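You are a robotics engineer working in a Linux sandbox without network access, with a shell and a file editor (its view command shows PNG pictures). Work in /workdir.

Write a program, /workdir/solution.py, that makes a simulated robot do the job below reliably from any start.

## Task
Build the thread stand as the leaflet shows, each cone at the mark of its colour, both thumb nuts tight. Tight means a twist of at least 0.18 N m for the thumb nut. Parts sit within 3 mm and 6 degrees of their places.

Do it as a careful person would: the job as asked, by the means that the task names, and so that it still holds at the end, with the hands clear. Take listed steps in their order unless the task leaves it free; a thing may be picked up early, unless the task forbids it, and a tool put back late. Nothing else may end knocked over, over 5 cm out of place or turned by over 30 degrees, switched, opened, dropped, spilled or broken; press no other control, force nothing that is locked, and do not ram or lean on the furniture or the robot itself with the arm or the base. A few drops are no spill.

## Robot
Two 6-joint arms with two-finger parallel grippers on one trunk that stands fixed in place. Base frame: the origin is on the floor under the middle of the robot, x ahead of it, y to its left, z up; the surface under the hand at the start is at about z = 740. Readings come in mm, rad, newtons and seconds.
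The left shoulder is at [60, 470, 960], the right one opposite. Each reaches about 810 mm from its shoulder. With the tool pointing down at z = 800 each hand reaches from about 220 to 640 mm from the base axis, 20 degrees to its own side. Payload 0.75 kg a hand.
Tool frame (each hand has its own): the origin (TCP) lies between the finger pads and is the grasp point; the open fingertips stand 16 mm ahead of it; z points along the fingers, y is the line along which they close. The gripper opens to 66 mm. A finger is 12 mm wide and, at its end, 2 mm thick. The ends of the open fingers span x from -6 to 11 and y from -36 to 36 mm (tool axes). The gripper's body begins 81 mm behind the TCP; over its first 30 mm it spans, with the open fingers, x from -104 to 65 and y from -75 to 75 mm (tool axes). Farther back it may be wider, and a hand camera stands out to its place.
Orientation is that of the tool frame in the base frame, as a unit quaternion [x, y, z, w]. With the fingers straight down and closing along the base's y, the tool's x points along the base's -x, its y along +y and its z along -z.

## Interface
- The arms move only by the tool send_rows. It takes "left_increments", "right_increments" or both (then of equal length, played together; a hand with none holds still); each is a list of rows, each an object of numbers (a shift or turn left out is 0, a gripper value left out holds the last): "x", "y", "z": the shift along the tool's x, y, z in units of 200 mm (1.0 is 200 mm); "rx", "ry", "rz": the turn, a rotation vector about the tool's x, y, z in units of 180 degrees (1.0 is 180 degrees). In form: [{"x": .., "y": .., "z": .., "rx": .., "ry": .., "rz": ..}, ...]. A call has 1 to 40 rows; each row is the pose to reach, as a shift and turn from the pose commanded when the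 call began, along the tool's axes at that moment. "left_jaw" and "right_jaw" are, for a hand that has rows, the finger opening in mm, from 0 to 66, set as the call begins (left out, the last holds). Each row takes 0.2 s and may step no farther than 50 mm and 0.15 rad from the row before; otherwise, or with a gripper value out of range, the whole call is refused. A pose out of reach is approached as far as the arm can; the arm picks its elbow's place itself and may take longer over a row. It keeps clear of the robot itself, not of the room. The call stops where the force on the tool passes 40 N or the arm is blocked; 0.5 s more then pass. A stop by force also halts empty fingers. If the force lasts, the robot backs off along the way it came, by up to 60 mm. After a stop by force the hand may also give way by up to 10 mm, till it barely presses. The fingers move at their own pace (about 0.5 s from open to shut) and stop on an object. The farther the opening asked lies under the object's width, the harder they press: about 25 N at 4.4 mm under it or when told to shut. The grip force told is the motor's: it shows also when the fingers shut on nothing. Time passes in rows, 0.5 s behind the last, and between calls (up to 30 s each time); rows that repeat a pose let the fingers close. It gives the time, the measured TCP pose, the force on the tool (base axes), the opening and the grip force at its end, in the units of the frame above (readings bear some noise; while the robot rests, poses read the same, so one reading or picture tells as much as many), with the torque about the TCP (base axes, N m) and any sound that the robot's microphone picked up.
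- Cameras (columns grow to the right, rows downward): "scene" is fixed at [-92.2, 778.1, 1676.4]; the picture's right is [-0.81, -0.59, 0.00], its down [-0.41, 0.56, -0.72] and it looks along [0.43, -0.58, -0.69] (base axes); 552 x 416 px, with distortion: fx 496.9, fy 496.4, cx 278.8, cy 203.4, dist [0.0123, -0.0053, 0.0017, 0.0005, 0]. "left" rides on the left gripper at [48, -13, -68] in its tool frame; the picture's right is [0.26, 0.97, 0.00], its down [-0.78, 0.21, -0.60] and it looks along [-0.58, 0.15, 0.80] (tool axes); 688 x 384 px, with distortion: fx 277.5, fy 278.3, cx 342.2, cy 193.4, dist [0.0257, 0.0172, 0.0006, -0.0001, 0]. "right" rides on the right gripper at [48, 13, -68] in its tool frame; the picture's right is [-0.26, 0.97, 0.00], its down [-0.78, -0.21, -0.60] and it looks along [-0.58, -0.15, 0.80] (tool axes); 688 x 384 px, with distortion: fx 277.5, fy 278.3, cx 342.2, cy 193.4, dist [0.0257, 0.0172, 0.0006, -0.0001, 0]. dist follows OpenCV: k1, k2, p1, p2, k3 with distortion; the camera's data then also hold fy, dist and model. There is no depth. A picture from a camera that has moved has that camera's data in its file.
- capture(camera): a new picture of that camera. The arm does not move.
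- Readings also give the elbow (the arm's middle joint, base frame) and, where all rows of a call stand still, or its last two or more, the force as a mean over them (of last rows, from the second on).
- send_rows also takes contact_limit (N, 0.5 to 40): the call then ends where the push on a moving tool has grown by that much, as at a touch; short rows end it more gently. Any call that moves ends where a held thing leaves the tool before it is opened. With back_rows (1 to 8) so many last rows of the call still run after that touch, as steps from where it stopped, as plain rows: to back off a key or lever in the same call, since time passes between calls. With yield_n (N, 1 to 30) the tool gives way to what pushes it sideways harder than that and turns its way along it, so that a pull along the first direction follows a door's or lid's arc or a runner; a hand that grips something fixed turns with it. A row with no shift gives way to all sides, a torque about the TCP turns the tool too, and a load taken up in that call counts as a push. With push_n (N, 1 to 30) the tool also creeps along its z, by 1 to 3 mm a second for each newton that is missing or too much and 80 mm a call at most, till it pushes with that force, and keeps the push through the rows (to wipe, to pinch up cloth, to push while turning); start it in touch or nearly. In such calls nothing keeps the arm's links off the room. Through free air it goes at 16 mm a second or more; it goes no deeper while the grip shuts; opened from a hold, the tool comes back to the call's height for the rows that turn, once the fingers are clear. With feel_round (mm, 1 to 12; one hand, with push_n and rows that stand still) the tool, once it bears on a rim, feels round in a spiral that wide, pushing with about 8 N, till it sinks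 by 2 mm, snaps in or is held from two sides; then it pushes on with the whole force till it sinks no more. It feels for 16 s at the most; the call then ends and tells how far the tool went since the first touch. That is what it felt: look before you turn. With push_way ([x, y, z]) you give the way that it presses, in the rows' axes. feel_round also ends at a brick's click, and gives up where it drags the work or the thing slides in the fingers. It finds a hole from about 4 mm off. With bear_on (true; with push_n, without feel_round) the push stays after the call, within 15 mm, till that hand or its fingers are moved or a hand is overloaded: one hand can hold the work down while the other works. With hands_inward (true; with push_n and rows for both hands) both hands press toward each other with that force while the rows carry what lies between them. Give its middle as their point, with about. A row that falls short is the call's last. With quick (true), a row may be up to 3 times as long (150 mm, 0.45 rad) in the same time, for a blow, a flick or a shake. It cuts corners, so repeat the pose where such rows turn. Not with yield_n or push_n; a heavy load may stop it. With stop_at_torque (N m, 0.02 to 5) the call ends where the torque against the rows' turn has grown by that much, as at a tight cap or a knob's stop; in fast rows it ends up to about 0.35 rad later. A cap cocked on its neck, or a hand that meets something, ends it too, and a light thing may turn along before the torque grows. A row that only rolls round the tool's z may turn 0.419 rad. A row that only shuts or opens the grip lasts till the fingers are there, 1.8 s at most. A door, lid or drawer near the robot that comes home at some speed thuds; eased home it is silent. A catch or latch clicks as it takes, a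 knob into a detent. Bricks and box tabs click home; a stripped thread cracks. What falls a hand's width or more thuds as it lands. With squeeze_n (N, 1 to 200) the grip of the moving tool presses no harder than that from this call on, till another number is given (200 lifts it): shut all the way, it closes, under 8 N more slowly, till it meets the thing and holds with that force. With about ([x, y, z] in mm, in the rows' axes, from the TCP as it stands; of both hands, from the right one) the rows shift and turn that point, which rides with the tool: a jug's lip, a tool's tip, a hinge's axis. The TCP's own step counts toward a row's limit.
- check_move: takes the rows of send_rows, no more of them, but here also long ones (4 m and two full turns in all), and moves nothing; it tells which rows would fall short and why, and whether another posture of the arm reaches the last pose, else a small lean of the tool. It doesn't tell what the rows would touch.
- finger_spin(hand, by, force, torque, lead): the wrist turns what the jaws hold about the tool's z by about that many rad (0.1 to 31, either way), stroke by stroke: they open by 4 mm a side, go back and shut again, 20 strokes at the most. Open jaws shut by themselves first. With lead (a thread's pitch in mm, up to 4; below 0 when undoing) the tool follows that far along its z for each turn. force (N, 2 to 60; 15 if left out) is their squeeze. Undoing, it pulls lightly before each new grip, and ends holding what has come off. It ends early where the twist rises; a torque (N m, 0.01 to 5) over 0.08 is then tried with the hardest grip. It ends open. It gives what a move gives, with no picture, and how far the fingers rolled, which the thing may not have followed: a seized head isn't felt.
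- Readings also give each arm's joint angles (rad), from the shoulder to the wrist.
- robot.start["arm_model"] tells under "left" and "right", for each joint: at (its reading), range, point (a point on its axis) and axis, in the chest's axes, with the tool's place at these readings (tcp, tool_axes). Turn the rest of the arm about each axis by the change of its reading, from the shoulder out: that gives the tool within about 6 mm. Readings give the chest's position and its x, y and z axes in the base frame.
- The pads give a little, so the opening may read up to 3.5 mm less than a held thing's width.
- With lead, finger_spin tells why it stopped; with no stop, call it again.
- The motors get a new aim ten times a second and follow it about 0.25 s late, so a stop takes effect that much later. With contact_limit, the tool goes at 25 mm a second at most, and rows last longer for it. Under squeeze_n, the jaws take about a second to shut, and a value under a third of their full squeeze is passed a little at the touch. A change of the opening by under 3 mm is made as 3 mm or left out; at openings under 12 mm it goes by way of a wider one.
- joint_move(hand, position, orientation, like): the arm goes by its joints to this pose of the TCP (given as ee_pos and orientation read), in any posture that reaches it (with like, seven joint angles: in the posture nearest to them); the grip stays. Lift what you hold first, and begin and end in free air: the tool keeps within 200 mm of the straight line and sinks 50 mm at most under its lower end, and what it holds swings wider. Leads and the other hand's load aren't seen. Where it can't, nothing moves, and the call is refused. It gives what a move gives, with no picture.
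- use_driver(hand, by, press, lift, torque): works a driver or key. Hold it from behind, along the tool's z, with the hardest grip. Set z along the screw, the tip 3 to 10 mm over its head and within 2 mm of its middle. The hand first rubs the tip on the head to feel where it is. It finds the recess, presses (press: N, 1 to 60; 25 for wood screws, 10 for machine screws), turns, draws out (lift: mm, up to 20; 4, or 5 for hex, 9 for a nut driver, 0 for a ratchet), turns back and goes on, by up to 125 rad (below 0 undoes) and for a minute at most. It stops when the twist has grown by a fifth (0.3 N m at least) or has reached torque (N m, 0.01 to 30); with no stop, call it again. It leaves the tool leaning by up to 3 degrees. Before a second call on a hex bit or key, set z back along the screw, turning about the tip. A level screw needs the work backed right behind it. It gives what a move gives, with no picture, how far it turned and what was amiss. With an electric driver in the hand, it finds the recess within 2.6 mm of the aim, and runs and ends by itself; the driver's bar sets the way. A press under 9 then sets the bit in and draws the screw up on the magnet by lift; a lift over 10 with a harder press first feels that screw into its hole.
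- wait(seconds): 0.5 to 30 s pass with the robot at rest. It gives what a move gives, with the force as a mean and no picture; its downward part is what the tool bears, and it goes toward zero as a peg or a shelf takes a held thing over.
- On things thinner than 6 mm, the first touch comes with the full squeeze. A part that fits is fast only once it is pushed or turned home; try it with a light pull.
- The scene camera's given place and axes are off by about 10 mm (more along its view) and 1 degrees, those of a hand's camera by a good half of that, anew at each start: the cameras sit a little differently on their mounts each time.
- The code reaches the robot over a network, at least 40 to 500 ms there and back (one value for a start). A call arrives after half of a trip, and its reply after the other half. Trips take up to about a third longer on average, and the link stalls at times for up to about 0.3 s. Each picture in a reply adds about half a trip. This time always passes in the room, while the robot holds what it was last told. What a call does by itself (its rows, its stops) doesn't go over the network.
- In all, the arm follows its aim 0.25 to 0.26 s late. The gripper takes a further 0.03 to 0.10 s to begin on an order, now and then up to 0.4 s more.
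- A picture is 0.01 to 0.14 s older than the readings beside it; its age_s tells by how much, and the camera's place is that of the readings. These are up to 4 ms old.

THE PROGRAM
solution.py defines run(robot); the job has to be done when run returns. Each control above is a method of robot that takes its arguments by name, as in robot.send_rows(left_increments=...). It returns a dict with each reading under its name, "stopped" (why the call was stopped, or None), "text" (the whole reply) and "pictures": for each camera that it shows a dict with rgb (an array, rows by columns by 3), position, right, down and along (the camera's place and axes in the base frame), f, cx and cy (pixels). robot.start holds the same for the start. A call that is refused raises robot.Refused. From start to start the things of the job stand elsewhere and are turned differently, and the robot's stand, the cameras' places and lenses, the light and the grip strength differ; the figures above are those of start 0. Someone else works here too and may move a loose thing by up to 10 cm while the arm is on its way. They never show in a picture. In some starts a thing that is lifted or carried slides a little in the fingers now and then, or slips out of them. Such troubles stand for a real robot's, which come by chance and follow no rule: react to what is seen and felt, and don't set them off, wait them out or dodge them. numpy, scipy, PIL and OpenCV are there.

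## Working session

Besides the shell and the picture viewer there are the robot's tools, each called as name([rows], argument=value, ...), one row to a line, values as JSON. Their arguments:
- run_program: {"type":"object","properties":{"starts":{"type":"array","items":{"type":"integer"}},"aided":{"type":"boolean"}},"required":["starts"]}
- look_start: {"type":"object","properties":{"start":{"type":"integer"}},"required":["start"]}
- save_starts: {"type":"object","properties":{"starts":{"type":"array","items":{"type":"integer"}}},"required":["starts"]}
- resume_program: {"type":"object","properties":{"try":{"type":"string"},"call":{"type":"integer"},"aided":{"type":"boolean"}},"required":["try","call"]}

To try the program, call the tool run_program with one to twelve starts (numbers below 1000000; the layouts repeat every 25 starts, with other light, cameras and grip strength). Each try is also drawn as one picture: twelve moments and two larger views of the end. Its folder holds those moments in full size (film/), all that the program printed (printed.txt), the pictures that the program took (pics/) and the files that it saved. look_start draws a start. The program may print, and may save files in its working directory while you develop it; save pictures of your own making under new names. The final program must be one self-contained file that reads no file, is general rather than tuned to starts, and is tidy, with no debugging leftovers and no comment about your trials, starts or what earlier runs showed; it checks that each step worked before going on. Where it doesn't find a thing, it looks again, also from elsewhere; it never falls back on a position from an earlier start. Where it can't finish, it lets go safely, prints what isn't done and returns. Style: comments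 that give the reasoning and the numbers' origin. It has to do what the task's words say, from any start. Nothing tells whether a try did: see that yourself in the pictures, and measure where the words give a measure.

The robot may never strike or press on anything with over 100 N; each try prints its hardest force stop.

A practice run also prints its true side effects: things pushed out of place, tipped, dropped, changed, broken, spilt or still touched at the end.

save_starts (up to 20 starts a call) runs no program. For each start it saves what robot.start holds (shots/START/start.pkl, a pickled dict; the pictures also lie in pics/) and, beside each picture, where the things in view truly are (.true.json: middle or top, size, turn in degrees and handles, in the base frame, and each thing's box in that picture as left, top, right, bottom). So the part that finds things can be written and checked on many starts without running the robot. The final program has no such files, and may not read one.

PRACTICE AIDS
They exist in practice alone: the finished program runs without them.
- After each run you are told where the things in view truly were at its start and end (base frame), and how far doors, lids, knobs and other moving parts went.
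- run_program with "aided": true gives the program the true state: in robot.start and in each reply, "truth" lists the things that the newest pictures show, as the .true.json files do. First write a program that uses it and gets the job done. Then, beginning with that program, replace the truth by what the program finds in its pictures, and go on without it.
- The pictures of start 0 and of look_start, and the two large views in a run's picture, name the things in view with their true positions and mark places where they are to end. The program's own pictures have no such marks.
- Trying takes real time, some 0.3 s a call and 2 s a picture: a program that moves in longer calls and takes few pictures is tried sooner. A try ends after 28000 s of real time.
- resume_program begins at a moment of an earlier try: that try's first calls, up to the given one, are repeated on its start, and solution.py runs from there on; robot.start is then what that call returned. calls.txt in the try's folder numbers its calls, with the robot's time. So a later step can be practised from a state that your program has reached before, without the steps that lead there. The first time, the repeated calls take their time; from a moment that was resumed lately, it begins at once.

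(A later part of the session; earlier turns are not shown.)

```bash
cd /workdir && cat src/e_arm.py src/f_world.py
```

```text
# ----------------------------------------------------------------------------
# One arm: where its tool truly is, and how to get it to a pose.
# ----------------------------------------------------------------------------

class Trouble(Exception):
    """A step did not work; the job may try it again."""


# The true tool follows the readings to 0.3 mm once the shoulder's place, the
# joints' zeros and the camera's mount are known.  Their spreads follow the task's
# figures: some millimetres and 2 to 6 degrees, and a good half of 10 mm and 1 degree.
SHOULDER_SPREAD = spread(6, 3, 0.4)
ZERO_SPREAD = np.diag([0.015, 0.010, 0.012, 0.035, 0.035, 0.030]) ** 2
MOUNT_SPREAD = spread(3.5, 6.5, 0.6, 0.8)
READING_NOISE = spread(0.2, 0.2, 0.06, 0.06)

# A joint rests off its command by its sag, give or take its friction (rad).  Both grow with
# the lever at which the arm's weight acts on it (mm); the figures are fitted to free moves.
SAG = np.array([0, 6.8, 3.5, 15, 15, 0]) * 1e-5
FRICTION = np.array([3, 10, 6, 4, 4, 4]) * 1e-3
LOAD_FRICTION = np.array([0, 2.8, 0, 0, 0, 0]) * 1e-5

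FULL_GAP = 66.0


class Arm(Frame):
    """The tool's frame.  Its six errors in the filter are the joints' zeros."""

    def __init__(self, robot, side, belief):
        self.robot, self.side = robot, side
        self.shoulder = pose(np.add(robot.start["chest position"], robot.start["arm_model"][side]["point"][1]))
        super().__init__(belief, Frame(belief, None, self.shoulder, SHOULDER_SPREAD), None, ZERO_SPREAD)
        self.zeros = np.zeros(6)
        self.read(robot.start)
        picture = robot.start["pictures"][side]
        axes = Rotation.from_matrix(np.array([picture[axis] for axis in ("right", "down", "along")]).T)
        mount = inverse(self.shoulder @ forward(self.q)) @ pose(picture["position"], axes.as_matrix())
        self.camera = Frame(belief, self, mount, MOUNT_SPREAD)
        self.aim, self.aim_known = self.q, False    # the commanded joint angles
        self.extra_lag = np.zeros((2, 6))           # what this arm's own moves add to those figures
        self.load, self.held_gap = None, 0.0        # the part in the fingers, and their gap on it

    def correct(self, step):
        self.zeros = self.zeros + step

    def locate(self, q=None):
        q = (self.q if q is None else q) + self.zeros
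        shoulder, J = self.parent.locate()
        J = adjoint(inverse(forward(q))) @ J
        J[:, self.block] += jacobian(q)
        return shoulder @ forward(q), J

    @property
    def pose(self):
        return self.tool(self.q)

    def tool(self, q):
        """The true tool poses at these joint readings."""
        return self.parent.pose @ forward(q + self.zeros)

    def joints(self, T):
        """The joint readings at which the tool truly is at these poses."""
        return joints_for(inverse(self.parent.pose) @ T) - self.zeros

    def spheres(self, q, gap, loaded=False):
        """Centres (..., n, 3) and radii of the spheres that fill the arm, and its load too."""
        elbow, wrist, tool = link_poses(q + self.zeros)
        hand = hand_spheres(gap)
        if loaded and self.load:
            hand = np.vstack([hand, np.insert(apply(self.load.local, self.load.kind.outline), 3, 2.0, 1)])
        links = np.moveaxis(polyline([elbow / 2, elbow, (elbow + wrist) / 2, wrist], 4), 0, -2)
        centres = np.concatenate([apply(tool, hand[:, :3]), links], -2)
        return apply(self.parent.pose, centres), np.r_[hand[:, 3], polyline([[45], [55], [35], [35]], 4)[:, 0]]

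    def read(self, reply):
        reading = {key[len(self.side) + 1:]: value for key, value in reply.items() if key.startswith(self.side)}
        T = pose(reading["ee_pos"], Rotation.from_quat(reading["orientation"]).as_matrix())
        self.q = joints_for(inverse(self.shoulder) @ T)
        self.gap, self.grip_force = reading["finger_gap"], reading["gripper_force"]
        self.force, self.torque = np.array(reading["wrist_force"]), np.array(reading["wrist_torque"])

    def lags(self, q):
        """How far the joints rest off their commands at q: after turning forward, and back."""
        elbow, wrist, tool = link_poses(q + 1e-4 * np.eye(7, 6, -1))
        height = 0.35 * elbow[:, 2] + 0.45 * wrist[:, 2] + 0.2 * tool[:, 2, 3]      # of the centre of mass
        lever = (height[0] - height[1:]) / 1e-4
        return np.sort(SAG * lever + np.outer((-1, 1), FRICTION + LOAD_FRICTION * np.abs(lever)) + self.extra_lag, 0)

    def find_aim(self):
        """Rows count from the commanded pose, which a reading does not tell.  At the
        start and after a stop, a joint move to about the present pose fixes it."""
        if not self.aim_known:
            self.aim = np.clip(self.q - self.lags(self.q).mean(0), JOINT_LOW, JOINT_HIGH)
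            T = self.shoulder @ forward(self.aim)
            self.read(self.robot.joint_move(hand=self.side, position=T[:3, 3].tolist(),
                                            orientation=Rotation.from_matrix(T[:3, :3]).as_quat().tolist()))
            self.aim_known = True

    def send(self, aims, jaw=None, **options):
        """Commands these joint angles row by row.  Gives the reason if the call stops."""
        rows = []
        for before, after in zip([self.aim, *aims], aims):     # a row may take 50 mm and 0.15 rad
            step = untwist(inverse(forward(before)) @ forward(after))
            count = int(max(np.linalg.norm(step[:3]) / 46, np.linalg.norm(step[3:]) / 0.14)) + 1
            rows += list(np.linspace(before, after, count + 1)[1:])
        if jaw is not None:
            options[self.side + "_jaw"] = float(jaw)
        while rows:
            back = inverse(forward(self.aim))
            steps = np.array([untwist(back @ forward(q)) for q in rows[:40]])
            count = max(1, np.logical_and.accumulate(np.linalg.norm(steps[:, 3:], axis=1) < 2.8).sum())
            steps = steps[:count] / np.repeat([200, np.pi], 3)
            options[self.side + "_increments"] = [dict(zip(("x", "y", "z", "rx", "ry", "rz"), step))
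                                                  for step in steps.tolist()]
            reply = self.robot.send_rows(**options)
            self.read(reply)
            self.aim, rows = rows[count - 1], rows[count:]
            if reply["stopped"]:
                self.aim, self.aim_known = self.q - self.lags(self.q).mean(0), False
                return reply["stopped"]
        return None

    def follow(self, path, free=True, hold=0, jaw=None, **options):
        """Moves the joints along a path, one row a point.  Each joint's command leads
        it by its friction.  A move that may touch something teaches nothing of that."""
        last, run, aims = self.q, np.zeros(6), []
        low, high = self.lags(last)
        lag = last - self.aim
        beyond = (lag - np.clip(lag, low, high)) * free
        strain = lag - beyond - (low + high) / 2
        for q in path:
            low, high = self.lags(q)
            turned = strain - 3 * (q - last)        # the lead turns round within a short way
            strain = np.clip(turned, (low - high) / 2, (high - low) / 2)
            beyond = beyond * np.exp(-np.abs(q - last) / 0.03)
            run = np.clip(run + q - last, -0.025, 0.025)
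            aims.append(np.clip(q - (low + high) / 2 - strain - beyond, JOINT_LOW - 0.05, JOINT_HIGH))
            last = q
        self.loosen(np.eye(6) * 3e-7 * np.abs(last - self.q).max())     # what the calibration leaves out
        stopped = self.send(aims + aims[-1:] * hold, jaw, **options)
        if self.load and self.gap < self.held_gap - 4:
            raise Trouble(f"the {self.load.kind.name} slipped out of the fingers")
        if stopped and free:
            raise Trouble(f"the {self.side} arm was stopped: {stopped}")
        if free and self.aim_known:
            surprise = np.clip(self.q - self.aim - self.lags(self.q), -0.012, 0.012)
            self.extra_lag += 0.3 * surprise * np.array([run > 0.02, run < -0.02])
        return stopped

    def line(self, goal, step):
        """Joint angles along the straight way to a pose, step mm apart at most."""
        start = self.pose
        way = untwist(inverse(start) @ goal)
        count = int(max(np.linalg.norm(way[:3]), 200 * np.linalg.norm(way[3:])) / step) + 1
        path = self.joints(np.array([start @ twist(way * k / count) for k in range(1, count + 1)]))
        if not in_range(path, -0.03).all() or np.abs(np.diff([self.q, *path], axis=0)).max() > 1:
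            raise Trouble(f"the {self.side} arm cannot go straight to {goal[:3, 3].round()}")
        return path

    def glide(self, goal, step=8.0, **options):
        return self.follow(self.line(goal, step), **options)

    def miss(self, goal, point):
        """How far a point of the tool is from its place at the goal, in the room's axes."""
        return apply(self.pose, point) - apply(goal, point)

    def set_jaw(self, gap, squeeze=200.0):
        """Opens or shuts the fingers and waits for them."""
        self.send([self.aim] * (5 if squeeze < 200 else 2), gap, squeeze_n=float(squeeze))
# ----------------------------------------------------------------------------
# The parts, and keeping track of them with the hands' cameras.
# ----------------------------------------------------------------------------

class Kind:
    """What the parts of one kind share.  turns: how many turns about z leave it the
    same.  patch: the colour, height and half sizes (or radius) by which it is found."""

    def __init__(self, name, count, shape, turns, patch=None):
        self.name, self.count, self.shape, self.patch = name, count, shape, patch
        self.turns = standing(0, 0, 0, np.arange(turns) * 2 * np.pi / turns)
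        self.round = turns == ROUND
        self.hulls = shape.hulls()
        points = np.vstack(self.hulls + [edge[0] for edge in shape.parts])
        self.outline = points[np.unique(np.round(points / 16), axis=0, return_index=True)[1]]
        self.radius, self.low, self.high = np.hypot(points[:, 0], points[:, 1]).max(), points.min(0), points.max(0)

    def level(self, shift):
        """The covariance of such a part that stands level and may be this far off."""
        return spread(shift, 0.05, 0.03, 0 if self.round else shift / max(self.radius, 30) / DEG)


ROUND = 24      # a round part is tried in steps of 15 degrees
FOOT = Kind("foot", 1, foot_shape(), 1, ("white", PLATE_TOP, 58, 205))
CONE = Kind("cone", 3, cone_shape(), ROUND, ("green", 8, 42))
RACK = Kind("post rack", 1, rack_shape(), 2, ("dark", 12, 52, 22))
POST = Kind("post", 2, post_shape(), 4)
BAR = Kind("bar", 1, bar_shape(), 2, ("white", REST_TOP + BAR_TOP, 12, 202))
RESTS = Kind("bar rest", 1, rests_shape(), 2)
DISH = Kind("dish", 3, dish_shape(), ROUND, ("white", 7, 53))
HOLDER = Kind("holder", 3, holder_shape(), ROUND, ("dark", 15, 14))
NUT = Kind("thumb nut", 2, nut_shape(), ROUND, ("dark", 12, 13.5))
LEAFLET = Kind("leaflet", 1, leaflet_shape(), 1)
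SURROUNDINGS = surroundings_shape()

# Parts are searched for on the whole bench between its front edge and the wall.
CELL = 3.0
BENCH_X, BENCH_Y = np.meshgrid(np.arange(215, 830, CELL), np.arange(-430, 650, CELL), indexing="ij")
# A part in view has 0.6 to 1 of its edges found, clutter about 0.2, and a nut taken for a holder 0.5.
UNSEEN, SEEN, SURE = 0.27, 0.42, 0.62
FINGER_NOISE = np.diag([1.2, 0.6, 1.8, 0.016, 0.016, 0.016]) ** 2      # their rounded edges are vague
POST_PLAY = spread(0.5, 0.2, 0.7, 1.5)                                  # in a slot or socket


class Part(Frame):
    def __init__(self, belief, kind):
        super().__init__(belief, None, np.eye(4), spread())
        self.kind, self.lost = kind, True
        self.slack = spread()       # how it may move unnoticed where it now is
        self.colours = []           # views of its coloured spots: number, size in the picture, colour

    def stand(self, T, covariance):
        self.put(None, T, covariance)
        self.slack, self.lost = self.kind.level(3.0), False

    def colour(self, spot=0):
        """The median of the five largest views of a spot; None if it has not been seen."""
        views = sorted((view for view in self.colours if view[0] == spot), key=lambda view: view[1])[-5:]
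        return np.median([view[2] for view in views], 0) if views else None


class Shot:
    """A picture of one hand's camera, with the state of the arms at that time."""

    def __init__(self, arm, q, other, view):
        self.arm, self.q, self.gap, self.view = arm, q, arm.gap, view
        self.other_arm = other.spheres(other.q, other.gap)
        self.fits, self.missed = {}, []

    def mask_fingers(self):
        covered, g = np.zeros_like(self.view.clear), self.gap / 2
        corners = np.array([(-1.8, g, 16), (8.1, g, 16), (8.1, g + 1.9, 16), (15.6, g + 19, -23),
                            (16.6, g + 60, -24), (-32, g + 90, -60), (-32, g + 8, -66), (-1.8, g, 16)])
        for way in (1, -1):
            uv = self.view.pixels(apply(inverse(self.arm.camera.local), polyline(corners * (1, way, 1), 12)))
            cv2.fillPoly(covered, [np.clip(uv, -3000, 3000).round().astype(np.int32)], 1)
        self.view.clear = 1 - cv2.dilate(covered, np.ones((9, 9), np.uint8))

    @property
    def camera(self):
        return self.arm.tool(self.q) @ self.arm.camera.local

    def expect(self, frame):
        """A frame's pose as the camera has it, its twist for each error of the filter,
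        and the covariances of that twist: by the readings' noise alone, and in all."""
        tool = self.arm.locate(self.q)
        (camera, own), (T, J) = self.arm.camera.locate(tool), tool if frame is self.arm else frame.locate()
        T = inverse(camera) @ T
        H = J - adjoint(inverse(T)) @ own
        carry = adjoint(inverse(self.arm.camera.local @ T))
        noise = FINGER_NOISE if frame is self.arm else carry @ READING_NOISE @ carry.T * (not frame.rides_on(self.arm))
        return T, H, noise, H @ frame.belief.covariance @ H.T + noise

    def absorb(self, frame, fit):
        T, H, noise, _ = self.expect(frame)
        frame.belief.update(H, fit.information, fit.pull_from(T), noise)
        self.fits[frame] = fit

    def hidden(self, points, parts):
        """Whether these parts or the other arm hide points given in the camera's frame."""
        camera = self.camera
        centres, radii = apply(inverse(camera), self.other_arm[0]), self.other_arm[1]
        ahead = unit(points) @ centres.T
        along = np.clip(ahead, 0, np.linalg.norm(points, axis=1)[:, None])
        hidden = ((centres * centres).sum(1) - along * (2 * ahead - along) < radii ** 2).any(1)
        for part in parts:
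            back = inverse(part.pose) @ camera
            hidden |= part.kind.shape.hides(back[:3, 3], apply(back, points), 0.8)
        return hidden

    def plain(self, points, parts):
        """Whether these points of the room are in plain view."""
        points = apply(inverse(self.camera), points)
        return (points[:, 2] > 30) & self.view.shows(self.view.pixels(points)) & ~self.hidden(points, parts)

    def measure(self, kind, T, covariance, parts):
        """Fits a kind of part near T (camera frame), where these parts don't hide it."""
        fit = self.view.fit(kind.shape, T, covariance, lambda points: self.hidden(points, parts))
        return fit if fit and fit.amount >= 5 else None

    def likeness(self, colour, parts):
        """For each pixel: how much it has this colour, judged against the wooden top
        (so whatever the light), and whether it is clear of the fingers and these parts."""
        rgb = self.view.rgb
        red, green, blue = rgb[::4, ::4].reshape(-1, 3).T + 1
        wooden = (abs(blue / red - 0.53) < 0.19) & (abs(green / red - 0.77) < 0.15) & (red > 60)
        wood = np.median(np.c_[red, green, blue][wooden], 0) if wooden.sum() > 50 else (180, 145, 100)
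        red, green, blue = np.moveaxis(rgb / wood, -1, 0)
        score = {"white": np.minimum((blue - 1.2) / 0.3, (red - 0.8) / 0.2), "green": (green - 1.5 * red) / 0.2,
                 "dark": (0.58 - np.maximum(red, green)) / 0.2}[colour]
        clear, back = self.view.clear.copy(), inverse(self.camera)
        for points in (apply(back @ part.pose, hull) for part in parts for hull in part.kind.hulls):
            if points[:, 2].min() > 10:
                uv = np.clip(self.view.pixels(points), -3000, 3000).round().astype(np.int32)
                cv2.fillConvexPoly(clear, cv2.convexHull(uv), 0)
        return np.clip(score, 0, 1).astype(np.float32) * clear, clear.astype(np.float32)


def patches(shots, kind, parts, bench, count):
    """The likeliest poses of a kind on the bench, by its colour patch in these shots.
    Each shot is laid on the plane of the patch, where all views of it coincide."""
    colour, level, *size = kind.patch
    plane = np.dstack([BENCH_X, BENCH_Y, np.full_like(BENCH_X, TABLE_Z + level)])
    total, views = np.zeros((2, *BENCH_X.shape), np.float32)
    for shot in shots:
        points = apply(inverse(shot.camera), plane)
        uv = np.where(points[..., 2:] > 30, shot.view.pixels(points), -9).clip(-9, 1e4).astype(np.float32)
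        score, clear = (cv2.remap(image, uv, None, cv2.INTER_LINEAR) for image in shot.likeness(colour, parts))
        total, views = total + score, views + clear
    maps = total / np.maximum(views, 1), np.minimum(views, 1)
    half = int((np.linalg.norm(size) + 20) / CELL)
    offsets = np.dstack(np.mgrid[-half:half + 1, -half:half + 1]) * CELL
    yaws = DEG * (np.zeros(1) if kind.round else np.arange(-90, 90, 8) if kind is RACK else np.arange(-42, 43, 1.5))
    ratings = np.zeros((len(yaws), *BENCH_X.shape), np.float32)
    for rating, yaw in zip(ratings, yaws):
        x, y = np.moveaxis(np.abs(offsets @ turn(2, yaw)[:2, :2]), -1, 0)
        beyond = np.hypot(x, y) - size[0] if kind.round else np.maximum(x - size[0], y - size[1])
        for sign, mask in ((1, beyond < 0), (-1, (beyond > 6) & (beyond < 18))):      # the patch, a band round it
            kernel = (mask / mask.sum()).astype(np.float32)
            amount, shown = (cv2.filter2D(m, -1, kernel, borderType=cv2.BORDER_CONSTANT) for m in maps)
            rating += sign * amount / np.maximum(shown, 0.4)
    points = apply(inverse(bench), plane.reshape(-1, 3))
    free = ((SURROUNDINGS.distance(points) > 0) & (points[:, 0] > BENCH_FRONT + 12)).reshape(BENCH_X.shape)
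    rating, best, poses = ratings.max(0) * free, ratings.argmax(0), []
    while len(poses) < count and rating.max() > 0.3:
        cell = np.unravel_index(rating.argmax(), rating.shape)
        poses.append(standing(BENCH_X[cell], BENCH_Y[cell], TABLE_Z + REST_TOP * (kind is BAR), yaws[best[cell]]))
        rating[np.hypot(BENCH_X - BENCH_X[cell], BENCH_Y - BENCH_Y[cell]) < 1.8 * min(size)] = 0
    return poses


class World:
    """Both arms and all parts.  A part is lost until a picture has shown it."""

    def __init__(self, robot):
        self.belief = Belief()
        self.left, self.right = self.arms = [Arm(robot, side, self.belief) for side in ("left", "right")]
        self.parts = [Part(self.belief, kind) for kind in (FOOT, CONE, RACK, POST, BAR, RESTS, DISH, HOLDER, NUT, LEAFLET)
                      for _ in range(kind.count)]
        self.foot, self.rack, self.bar, self.rests, self.leaflet = (
            self.of(kind)[0] for kind in (FOOT, RACK, BAR, RESTS, LEAFLET))
        self.leaflet.stand(standing(650, 105, TABLE_Z), spread(60))     # at the back of the work place
        self.probe = Frame(self.belief, None, np.eye(4), spread())      # stands in for a part being tried
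        self.open_view = {}                                             # each camera's view past open fingers

    def other(self, arm):
        return self.right if arm is self.left else self.left

    def of(self, kind):
        return [part for part in self.parts if part.kind is kind]

    def lost(self):
        return [part for part in self.parts if part.lost]

    def known(self, but=()):
        return [part for part in self.parts if not any(part.rides_on(other) for other in [*self.lost(), *but])]

    def shoot(self, arm, fingers=False):
        shot = Shot(arm, arm.q, self.other(arm), View(arm.robot.capture(camera=arm.side)["pictures"][arm.side]))
        if fingers:         # they tell how the camera sits on the hand
            T, _, _, covariance = shot.expect(arm)
            fit = shot.view.fit(fingers_shape(shot.gap), T, covariance)
            if fit and fit.support > 0.55:
                shot.absorb(arm, fit)
        shot.mask_fingers()
        self.open_view.setdefault(arm, shot.view)
        return shot

    def match(self, shot, part):
        """Whether the shot shows the part about where it is believed; None if it can't tell."""
        T, _, _, tight = shot.expect(part)
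        others = [other for other in self.known() if other is not part]
        fit = shot.measure(part.kind, T, tight + part.slack / 25, others)
        if fit is None:
            return None
        slack = part.slack
        # A held part may have slid far, and along a post most edges still fit then.
        for wider, good in ((slack, 0.85), (6 * slack, 0.8)) if part is shot.arm.load else ((slack, 0.6),):
            wide = fit.support < good and shot.measure(part.kind, T, tight + wider, others)
            if wide and wide.support > fit.support + 0.08:
                fit, slack = wide, wider
        if fit.support < SEEN:
            return False if fit.support < UNSEEN and fit.amount > 9 else None
        if fit.evidence(T, tight + slack) > fit.evidence(T, tight) + 2:        # it has moved
            part.loosen(slack)
        shot.absorb(part, fit)
        self.note_colours(shot, part, others)
        return True

    def note_colours(self, shot, part, others):
        """Notes the colour of a cone's thread, or of each mark on the foot's front."""
        T = shot.expect(part)[0]
        eye = inverse(T)[:3, 3]
        if part.kind is FOOT:
            spots = [polyline([(-58, y - 14, 9.3), (-58, y + 14, 9.3)], 8) for y in SPINDLES]
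        elif part.kind is CONE:
            spots = [23.4 * unit(eye * (1, 1, 0)) + polyline([55 * UP, 115 * UP], 8)]
        else:
            return
        for number, spot in enumerate(spots):
            uv = shot.view.pixels(apply(T, spot))
            size = np.linalg.norm(shot.view.pixels(apply(T, spot[4] + UP)) - uv[4])     # px for a mm of height
            clear = shot.plain(apply(part.pose, spot), others) & ~part.kind.shape.hides(eye, spot, -0.4)
            if clear.sum() > 5:
                part.colours.append((number, size, np.median(shot.view.colours(uv[clear]), 0) * shot.view.gain))

    def confirm(self, shots, kind, T, covariance):
        """How well the shots bear out a part near T, with the best shot and its fit."""
        self.probe.put(None, T, covariance)
        others, fits = [part for part in self.known() if kind is not FOOT or part is not self.foot], []
        for shot in shots:
            seen, _, _, wide = shot.expect(self.probe)
            fits.append((shot, shot.measure(kind, seen, wide, others)))
        fits = [(shot, fit) for shot, fit in fits if fit]
        if not fits:
            return 0, None, None
        support = np.average([fit.support for _, fit in fits], weights=[fit.amount for _, fit in fits])
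        return support, *max(fits, key=lambda pair: (pair[1].support - UNSEEN) * pair[1].amount)

    def anchor(self, shot):
        """An arm's first pictures may be centimetres off.  The foot, found in one by its
        colour, ties that arm to the other."""
        for T in patches([shot], FOOT, [], self.leaflet.pose, 1):
            support, _, fit = self.confirm([shot], FOOT, T, FOOT.level(5))
            if support > SEEN and fit.amount > 25:
                if self.foot.lost:
                    self.foot.stand(T, FOOT.level(40))
                shot.absorb(self.foot, fit)
                return True
        return False

    def find(self, shots):
        """Searches the shots for all lost parts, the large ones first: they hide the rest."""
        for kinds in ([FOOT], [CONE], [RACK], [POST], [BAR], [DISH], [HOLDER, NUT]):
            lost = [part for part in self.lost() if part.kind in kinds]
            if not lost or kinds == [POST] and self.rack.lost:
                continue
            if kinds == [POST]:
                poses, covariance = [self.rack.pose @ pose((x, 0, RACK_FLOOR)) for x in RACK_SLOTS], 3 * POST_PLAY
            else:
                poses = patches(shots, kinds[0], self.known(), self.leaflet.pose, len(lost) + 2)
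                covariance = kinds[0].level(5)
            trials = [max(((*self.confirm(shots, kind, T, covariance), kind, T) for kind in kinds),
                          key=lambda trial: trial[0]) for T in poses]
            trials = [trial for trial in trials if trial[0] > (SURE if NUT in kinds else SEEN)]
            for _, best, fit, kind, T in sorted(trials, key=lambda trial: (UNSEEN - trial[0]) * trial[2].amount ** 0.5):
                part = next((part for part in lost if part.lost and part.kind is kind), None)
                rivals = [other for other in self.known() if other.kind in kinds]
                if part and all(np.linalg.norm((other.pose - T)[:3, 3]) > 1.5 * kind.radius for other in rivals):
                    self.restore(part, T)
                    best.absorb(part, fit)
                    for shot in shots:
                        if shot is not best:
                            self.match(shot, part)

    def restore(self, part, T):
        part.stand(T, part.kind.level(20))
        if part.kind is CONE:
            part.colours = []
        if part.kind is POST:
            part.put(self.rack, inverse(self.rack.pose) @ T, POST_PLAY)
            part.slack = POST_PLAY
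        if part.kind is BAR:
            self.rests.stand(raised(T, -REST_TOP), spread())

    def refilter(self, shots):
        """The first updates were made about poses that were far off.  This forgets what
        they taught, starts from where they led, and takes in all the shots anew."""
        for shot in shots:
            for part in self.known([self.rests]):
                self.match(shot, part)
        for frame in self.belief.frames:
            frame.put(frame.parent, frame.local, frame.prior)
        for shot in shots:
            for frame, fit in list(shot.fits.items()):
                shot.absorb(frame, fit)

    def look(self, arm):
        """Takes a picture and refines all that it shows.  A loose part that has gone from
        its place is lost, unless the same picture shows where it now is."""
        shot = self.shoot(arm)
        parts = sorted(self.known([self.rests]), key=lambda part: not part.rides_on(arm))
        shot.missed = [part for part in parts if self.match(shot, part) is False]
        for part in shot.missed:
            part.lost = part.parent is None and part is not self.leaflet
        self.find([shot])
        return shot
```

```bash
cd /workdir && cat src/g_plan.py
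```

```text
# ----------------------------------------------------------------------------
# Planning: grips, free spots, places to look from, and ways between them.
# ----------------------------------------------------------------------------

class Hold:
    """How a kind is gripped: across this width, at one of these heights on its axis and
    with one of these leans (degrees, the best first), reach mm short of the fingertips."""

    def __init__(self, width, opening, reach, heights, leans, lift=25.0, azimuth=0.0):
        self.width, self.opening, self.lift = width, opening, lift
        self.pinch = np.array([3.2, 0.0, 16 - reach])       # the pads' middle line is at x = 3.2
        choices = list(itertools.product(heights, leans))
        self.grips = np.array([pose(height * UP, leaning(azimuth, lean * DEG)) @ pose(-self.pinch)
                               for height, lean in choices])
        self.costs = np.array([abs(height - heights[0]) / 25 + abs(lean - leans[0]) / 10 for height, lean in choices])


# The hand's rail is 67 mm behind the TCP, so over a spindle the hand has to lean.
HOLDS = {DISH: Hold(21, 44, 6, [13], [30, 25, 35, 40, 45]),
         HOLDER: Hold(28, 46, 6, [10], [25, 10, 15, 20, 30, 35, 40, 45]),
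         POST: Hold(16, 40, 12, [165, 150, 180], [35, 25, 40, 45, 50, 55, 60], lift=40),
         CONE: Hold(46.8, 66, 12, [125], [30, 20, 40, 50]),
         BAR: Hold(24, 44, 7, [4], [10, 0, 20, 30], azimuth=np.pi / 2),
         NUT: Hold(27.4, 44, 5, [12], [0, 10, 20, 30, 35, 40, 45])}

APPROACH = 55.0         # the hand comes and goes along its fingers, this far
NARROW, AMPLE = 4.0, 14.0       # the least clearance at a grip, and what is as good as any
JOINT_MM = np.array([450, 450, 350, 120, 150, 80])      # about how far a radian of each joint moves the hand


class Move:
    """A part's way to a goal: by which arm, with which tool pose in the part's frame."""

    def __init__(self, score, arm, part, grip, goal):
        self.score, self.arm, self.part, self.grip, self.goal = score, arm, part, grip, goal


def best_of(moves):
    return max((move for move in moves if move and move.score > -np.inf), key=lambda move: move.score, default=None)


class Planner(World):
    def __init__(self, robot):
        super().__init__(robot)
        self.random = np.random.default_rng(0)

    def distance(self, points, reach, but=()):
        """From points (n x 3) to the nearest thing; parts count only within reach."""
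        free = SURROUNDINGS.distance(apply(inverse(self.leaflet.pose), points))
        for part in self.parts:
            if part not in but and not (part.lost and part.parent is None):
                local = apply(inverse(part.pose), points)
                near = ((local > part.kind.low - reach) & (local < part.kind.high + reach)).all(1)
                if near.any():
                    free[near] = np.minimum(free[near], part.kind.shape.distance(local[near]))
        return free

    def clearance(self, arm, q, gap, but=(), travelling=False):
        """The arm's least distance to anything, for joint angles (..., 6).  On the
        way its load counts too, and so do the other arm and parts that may be anywhere."""
        centres, radii = arm.spheres(q, gap, travelling)
        points, radii = centres.reshape(-1, 3), np.broadcast_to(radii, centres.shape[:-1]).ravel()
        free = self.distance(points, 70, [*but, arm.load]) - radii
        if travelling:
            other = self.other(arm)
            others, sizes = other.spheres(other.q, other.gap)
            free = np.minimum(free, (cdist(points, others) - sizes).min(1) - radii - 15)
            if self.lost():     # going lower than their tops is possible, but dear
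                top = TABLE_Z + max(part.kind.high[2] for part in self.lost())
                free = np.minimum(free, np.maximum(points[:, 2] - radii - top, 15))
        else:
            free[radii == 0] *= 3       # the fingertips are placed by sight, and need less room
        return free.reshape(centres.shape[:-1]).min(-1)

    def rate(self, arm, kind, stands, grips, rise, but=()):
        """For parts standing at these poses (n) and these grips (m): the score of the best
        of the part's turns, and that turned grip.  The hand has to come in along its
        fingers and go up by rise, with room and well within its joints' ranges."""
        turned = kind.turns @ grips[:, None]
        T = stands[:, None, None] @ turned
        scores = np.where(in_range(arm.joints(T), 0.04), 0.0, -np.inf)
        for index in np.array_split(np.flatnonzero(scores == 0), 1 + (scores == 0).sum() // 300):
            at = T.reshape(-1, 4, 4)[index]
            q = arm.joints(np.array([at, backed(at, APPROACH / 2), backed(at, APPROACH),
                                     raised(at, rise / 2), raised(at, rise + 12)]))
            room = np.full(len(at), -np.inf)
            possible = in_range(q, 0.04).all(0)
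            if possible.any():
                room[possible] = self.clearance(arm, q[:, possible], HOLDS[kind].opening, but).min(0)
            strain = (12 * np.maximum(0.6 - q[..., 2], 0) + 12 * np.maximum(0.45 - q[..., 4], 0)
                      + 1.5 * np.abs(q[..., 3]) + 0.7 * np.abs(q[..., 5])).max(0)
            scores.flat[index] = np.where(room > NARROW, np.minimum(room, AMPLE) - strain, -np.inf)
        return scores.max(-1), turned[np.arange(len(grips)), scores.argmax(-1)]

    def ways_to_hold(self, arm, part, T, rise, but=()):
        """The score and the grip for each way to hold the part at one pose."""
        hold = HOLDS[part.kind]
        scores, grips = self.rate(arm, part.kind, T[None], hold.grips, rise, but)
        return scores[0] - hold.costs, grips[0]

    def link(self, arm, part, scores, stands, rise, but=()):
        """Given the scores of the ways to hold at one end of a move: for each of these
        poses at its other end, the best score of the whole move and that way's number."""
        hold, usable = HOLDS[part.kind], np.flatnonzero(scores > -np.inf)
        if not len(usable) or not len(stands):
            return np.full(len(stands), -np.inf), np.zeros(len(stands), int)
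        there = self.rate(arm, part.kind, stands, hold.grips[usable], rise, [part, *but])[0] - hold.costs[usable]
        both = 0.8 * np.minimum(there, scores[usable]) + 0.1 * (there + scores[usable])
        return both.max(1), usable[both.argmax(1)]

    def moves(self, part, stands, rise, arms=None):
        """For each of these poses, the best single move that takes the part there."""
        found = []
        for arm in arms or self.arms:
            picks, grips = self.ways_to_hold(arm, part, part.pose, HOLDS[part.kind].lift)
            found.append([Move(score, arm, part, grips[way], stand)
                          for score, way, stand in zip(*self.link(arm, part, picks, stands, rise), stands)])
        return [best_of(options) for options in zip(*found)]

    @contextlib.contextmanager
    def supposing(self, poses):
        """Plans as if the parts in this dict stood at the poses given for them."""
        real = {part: (part.parent, part.local) for part in poses}
        for part, T in poses.items():
            part.parent, part.local = None, T
        yield
        for part in poses:
            part.parent, part.local = real[part]

    def spots(self, part, arms, count=70):
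        """Some of the free places on the bench, within reach of one arm out of each of these lists."""
        x, y = np.meshgrid(np.arange(BENCH_FRONT + 10 + 0.6 * part.kind.radius, -20, 10), np.arange(-370, 400, 10.0))
        points = apply(self.leaflet.pose, np.c_[x.ravel(), y.ravel(), np.zeros(x.size)])
        for choice in arms:
            points = points[np.any([np.linalg.norm(points - arm.shoulder[:3, 3], axis=1) < 760 for arm in choice]
                                   + [np.zeros(len(points), bool)], 0)]
        rim = part.kind.radius * turn(2, np.arange(16) * np.pi / 8)[:, :, 0]
        body = np.vstack([rim, rim / 2, (0, 0, 0)]) + 13 * UP
        room = self.distance((points[:, None] + body).reshape(-1, 3), 30, [part]).reshape(-1, len(body)).min(1)
        return pose(self.random.permutation(points[room > 9])[:count])

    def relays(self, part, place, meanwhile=()):
        """Moves to free spots from which the part can go on to its place, by another
        grip or the other hand, once other parts stand as the dict meanwhile has them."""
        lift = HOLDS[part.kind].lift
        takers = [arm for arm in self.arms if self.ways_to_hold(arm, part, part.pose, lift)[0].max() > -np.inf]
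        with self.supposing(dict(meanwhile)):
            ways = {arm: self.ways_to_hold(arm, part, place.pose, place.rise, [part])[0] for arm in place.arms}
        givers = [arm for arm in ways if ways[arm].max() > -np.inf]
        spots = self.spots(part, [takers, givers])
        if not len(spots):
            return []
        with self.supposing(dict(meanwhile)):
            onward = np.max([self.link(arm, part, ways[arm], spots, lift)[0] for arm in givers], 0)
        moves = self.moves(part, spots[onward > -np.inf], lift, takers)
        for move, score in zip(moves, onward[onward > -np.inf]):
            if move:
                move.score = min(move.score, score)
        return [move for move in moves if move]

    def vantage(self, arm, points, distance, slant):
        """A free tool pose whose camera has most of these points in plain view, from about
        this far, looking about slant degrees off the vertical.  None if there is none."""
        count, mount = 1500, arm.camera.local
        R = leaning(self.random.uniform(-np.pi, np.pi, count), self.random.normal(slant - 33, 9, count) * DEG)
        way = unit(R @ mount[:3, :3] @ (0, -0.2, 1) + self.random.normal(0, 0.2, (count, 3)))
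        T = pose(np.mean(points, 0) - distance * way - R @ mount[:3, 3], R)
        q = arm.joints(T)
        usable = np.flatnonzero(in_range(q, 0.12) & (np.abs(q[:, 3]) < 1.2))[:150]
        usable = usable[self.clearance(arm, q[usable], FULL_GAP, travelling=True) > 22] if len(usable) else usable
        fringe = (np.asarray(points)[:, None] + 0.06 * distance * np.vstack([np.eye(3)[:2], -np.eye(3)[:2], [0, 0, 0]])).reshape(-1, 3)
        scores = [Shot(arm, q[k], self.other(arm), self.open_view[arm]).plain(fringe, self.known()).mean()
                  - abs(np.arccos(-way[k, 2]) / DEG - slant) / 150 - np.abs(q[k] - arm.q).max() / 30 for k in usable]
        return T[usable[np.argmax(scores)]] if len(usable) and max(scores) > 0.15 else None

    def stepping_stones(self, arm, goal, count=900):
        """Joint angles between which a way from the arm to the goal may lead: random ones,
        mostly higher and nearer the shoulder, and those straight up or back from either end."""
        T = arm.tool(arm.q + np.clip(self.random.uniform(-0.25, 1.25, (count, 1)), 0, 1) * (goal - arm.q))
        scale, home = self.random.uniform(15, 150, (count, 1)), unit((arm.shoulder - T)[:, :3, 3] * (1, 1, 0))
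        T = shifted(T, scale * (0.8 * self.random.standard_normal((count, 3)) + 0.5 * home + UP))
        T[:, :3, :3] = turn(2, self.random.normal(0, scale[:, 0] / 300)) @ T[:, :3, :3]
        steps = np.array([20, 45, 80, 130, 200.0])
        q = arm.joints(np.vstack([away(arm.tool(end), steps) for away in (raised, backed) for end in (arm.q, goal)] + [T]))
        return q[in_range(q, 0.05)][:400]

    def route(self, arm, goal):
        """Joint angles row by row from the arm to the goal.  A lazy roadmap: the cheapest way
        over the stones is checked, and costs more the closer it passes to anything."""
        nodes = np.vstack([arm.q, goal, self.stepping_stones(arm, goal)])
        room = self.clearance(arm, nodes, arm.gap, travelling=True)
        nodes, room = (a[(room > 14) | (np.arange(len(room)) < 2)] for a in (nodes, room))
        lengths, roomy, checked = cdist(nodes * JOINT_MM, nodes * JOINT_MM), np.clip(room, 10, 90), {}
        costs = lengths + 60 + lengths ** 2 / (roomy + roomy[:, None])      # until checked, long tight legs are suspect

        def along(a, b):
            return np.linspace(nodes[a], nodes[b], int(lengths[a, b] / 10) + 2)

        def check(a, b):
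            free = self.clearance(arm, along(a, b), arm.gap, travelling=True)
            gone = np.linspace(0, lengths[a, b], len(free))
            floor = np.minimum(11, np.minimum(room[a] + 0.15 * gone, room[b] + 0.15 * gone[::-1]) - 1.5)
            costs[a, b] = costs[b, a] = (np.inf if (free < floor).any()
                                         else lengths[a, b] + 60 + 1.5 * np.maximum(32 - free, 0).sum())
            checked[a, b], checked[b, a] = free, free[::-1]

        for tries in range(300):
            total, before = dijkstra(costs, indices=0, return_predecessors=True)
            if total[1] == np.inf:
                break
            way = [1]
            while way[0]:
                way.insert(0, before[way[0]])
            legs = list(zip(way, way[1:]))
            if all(leg in checked for leg in legs):
                if all(leg in checked for leg in itertools.combinations(way, 2)):
                    return np.vstack([paced(along(a, b), lengths[a, b], checked[a, b]) for a, b in legs])
                legs = itertools.combinations(way, 2)       # a free way: now try its short cuts
            for leg in set(legs) - set(checked):
                check(*leg)
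        raise Trouble(f"the {arm.side} arm finds no free way")


def paced(line, length, room):
    """Rows along a straight line of joint angles: slower where there is little room,
    and starting and ending gently, since the arm lags and would cut the corner."""
    marks, done, rows = np.linspace(0, length, len(line)), 0.0, []
    while done < length:
        near = room[np.abs(marks - done - 15) < 45].min()
        done += min(np.clip(near, 12, 42), 12 + 0.8 * done, 6 + 0.55 * (length - done))
        rows.append(line[0] + (line[-1] - line[0]) * min(done / length, 1))
    return np.array(rows + [line[-1]])
```

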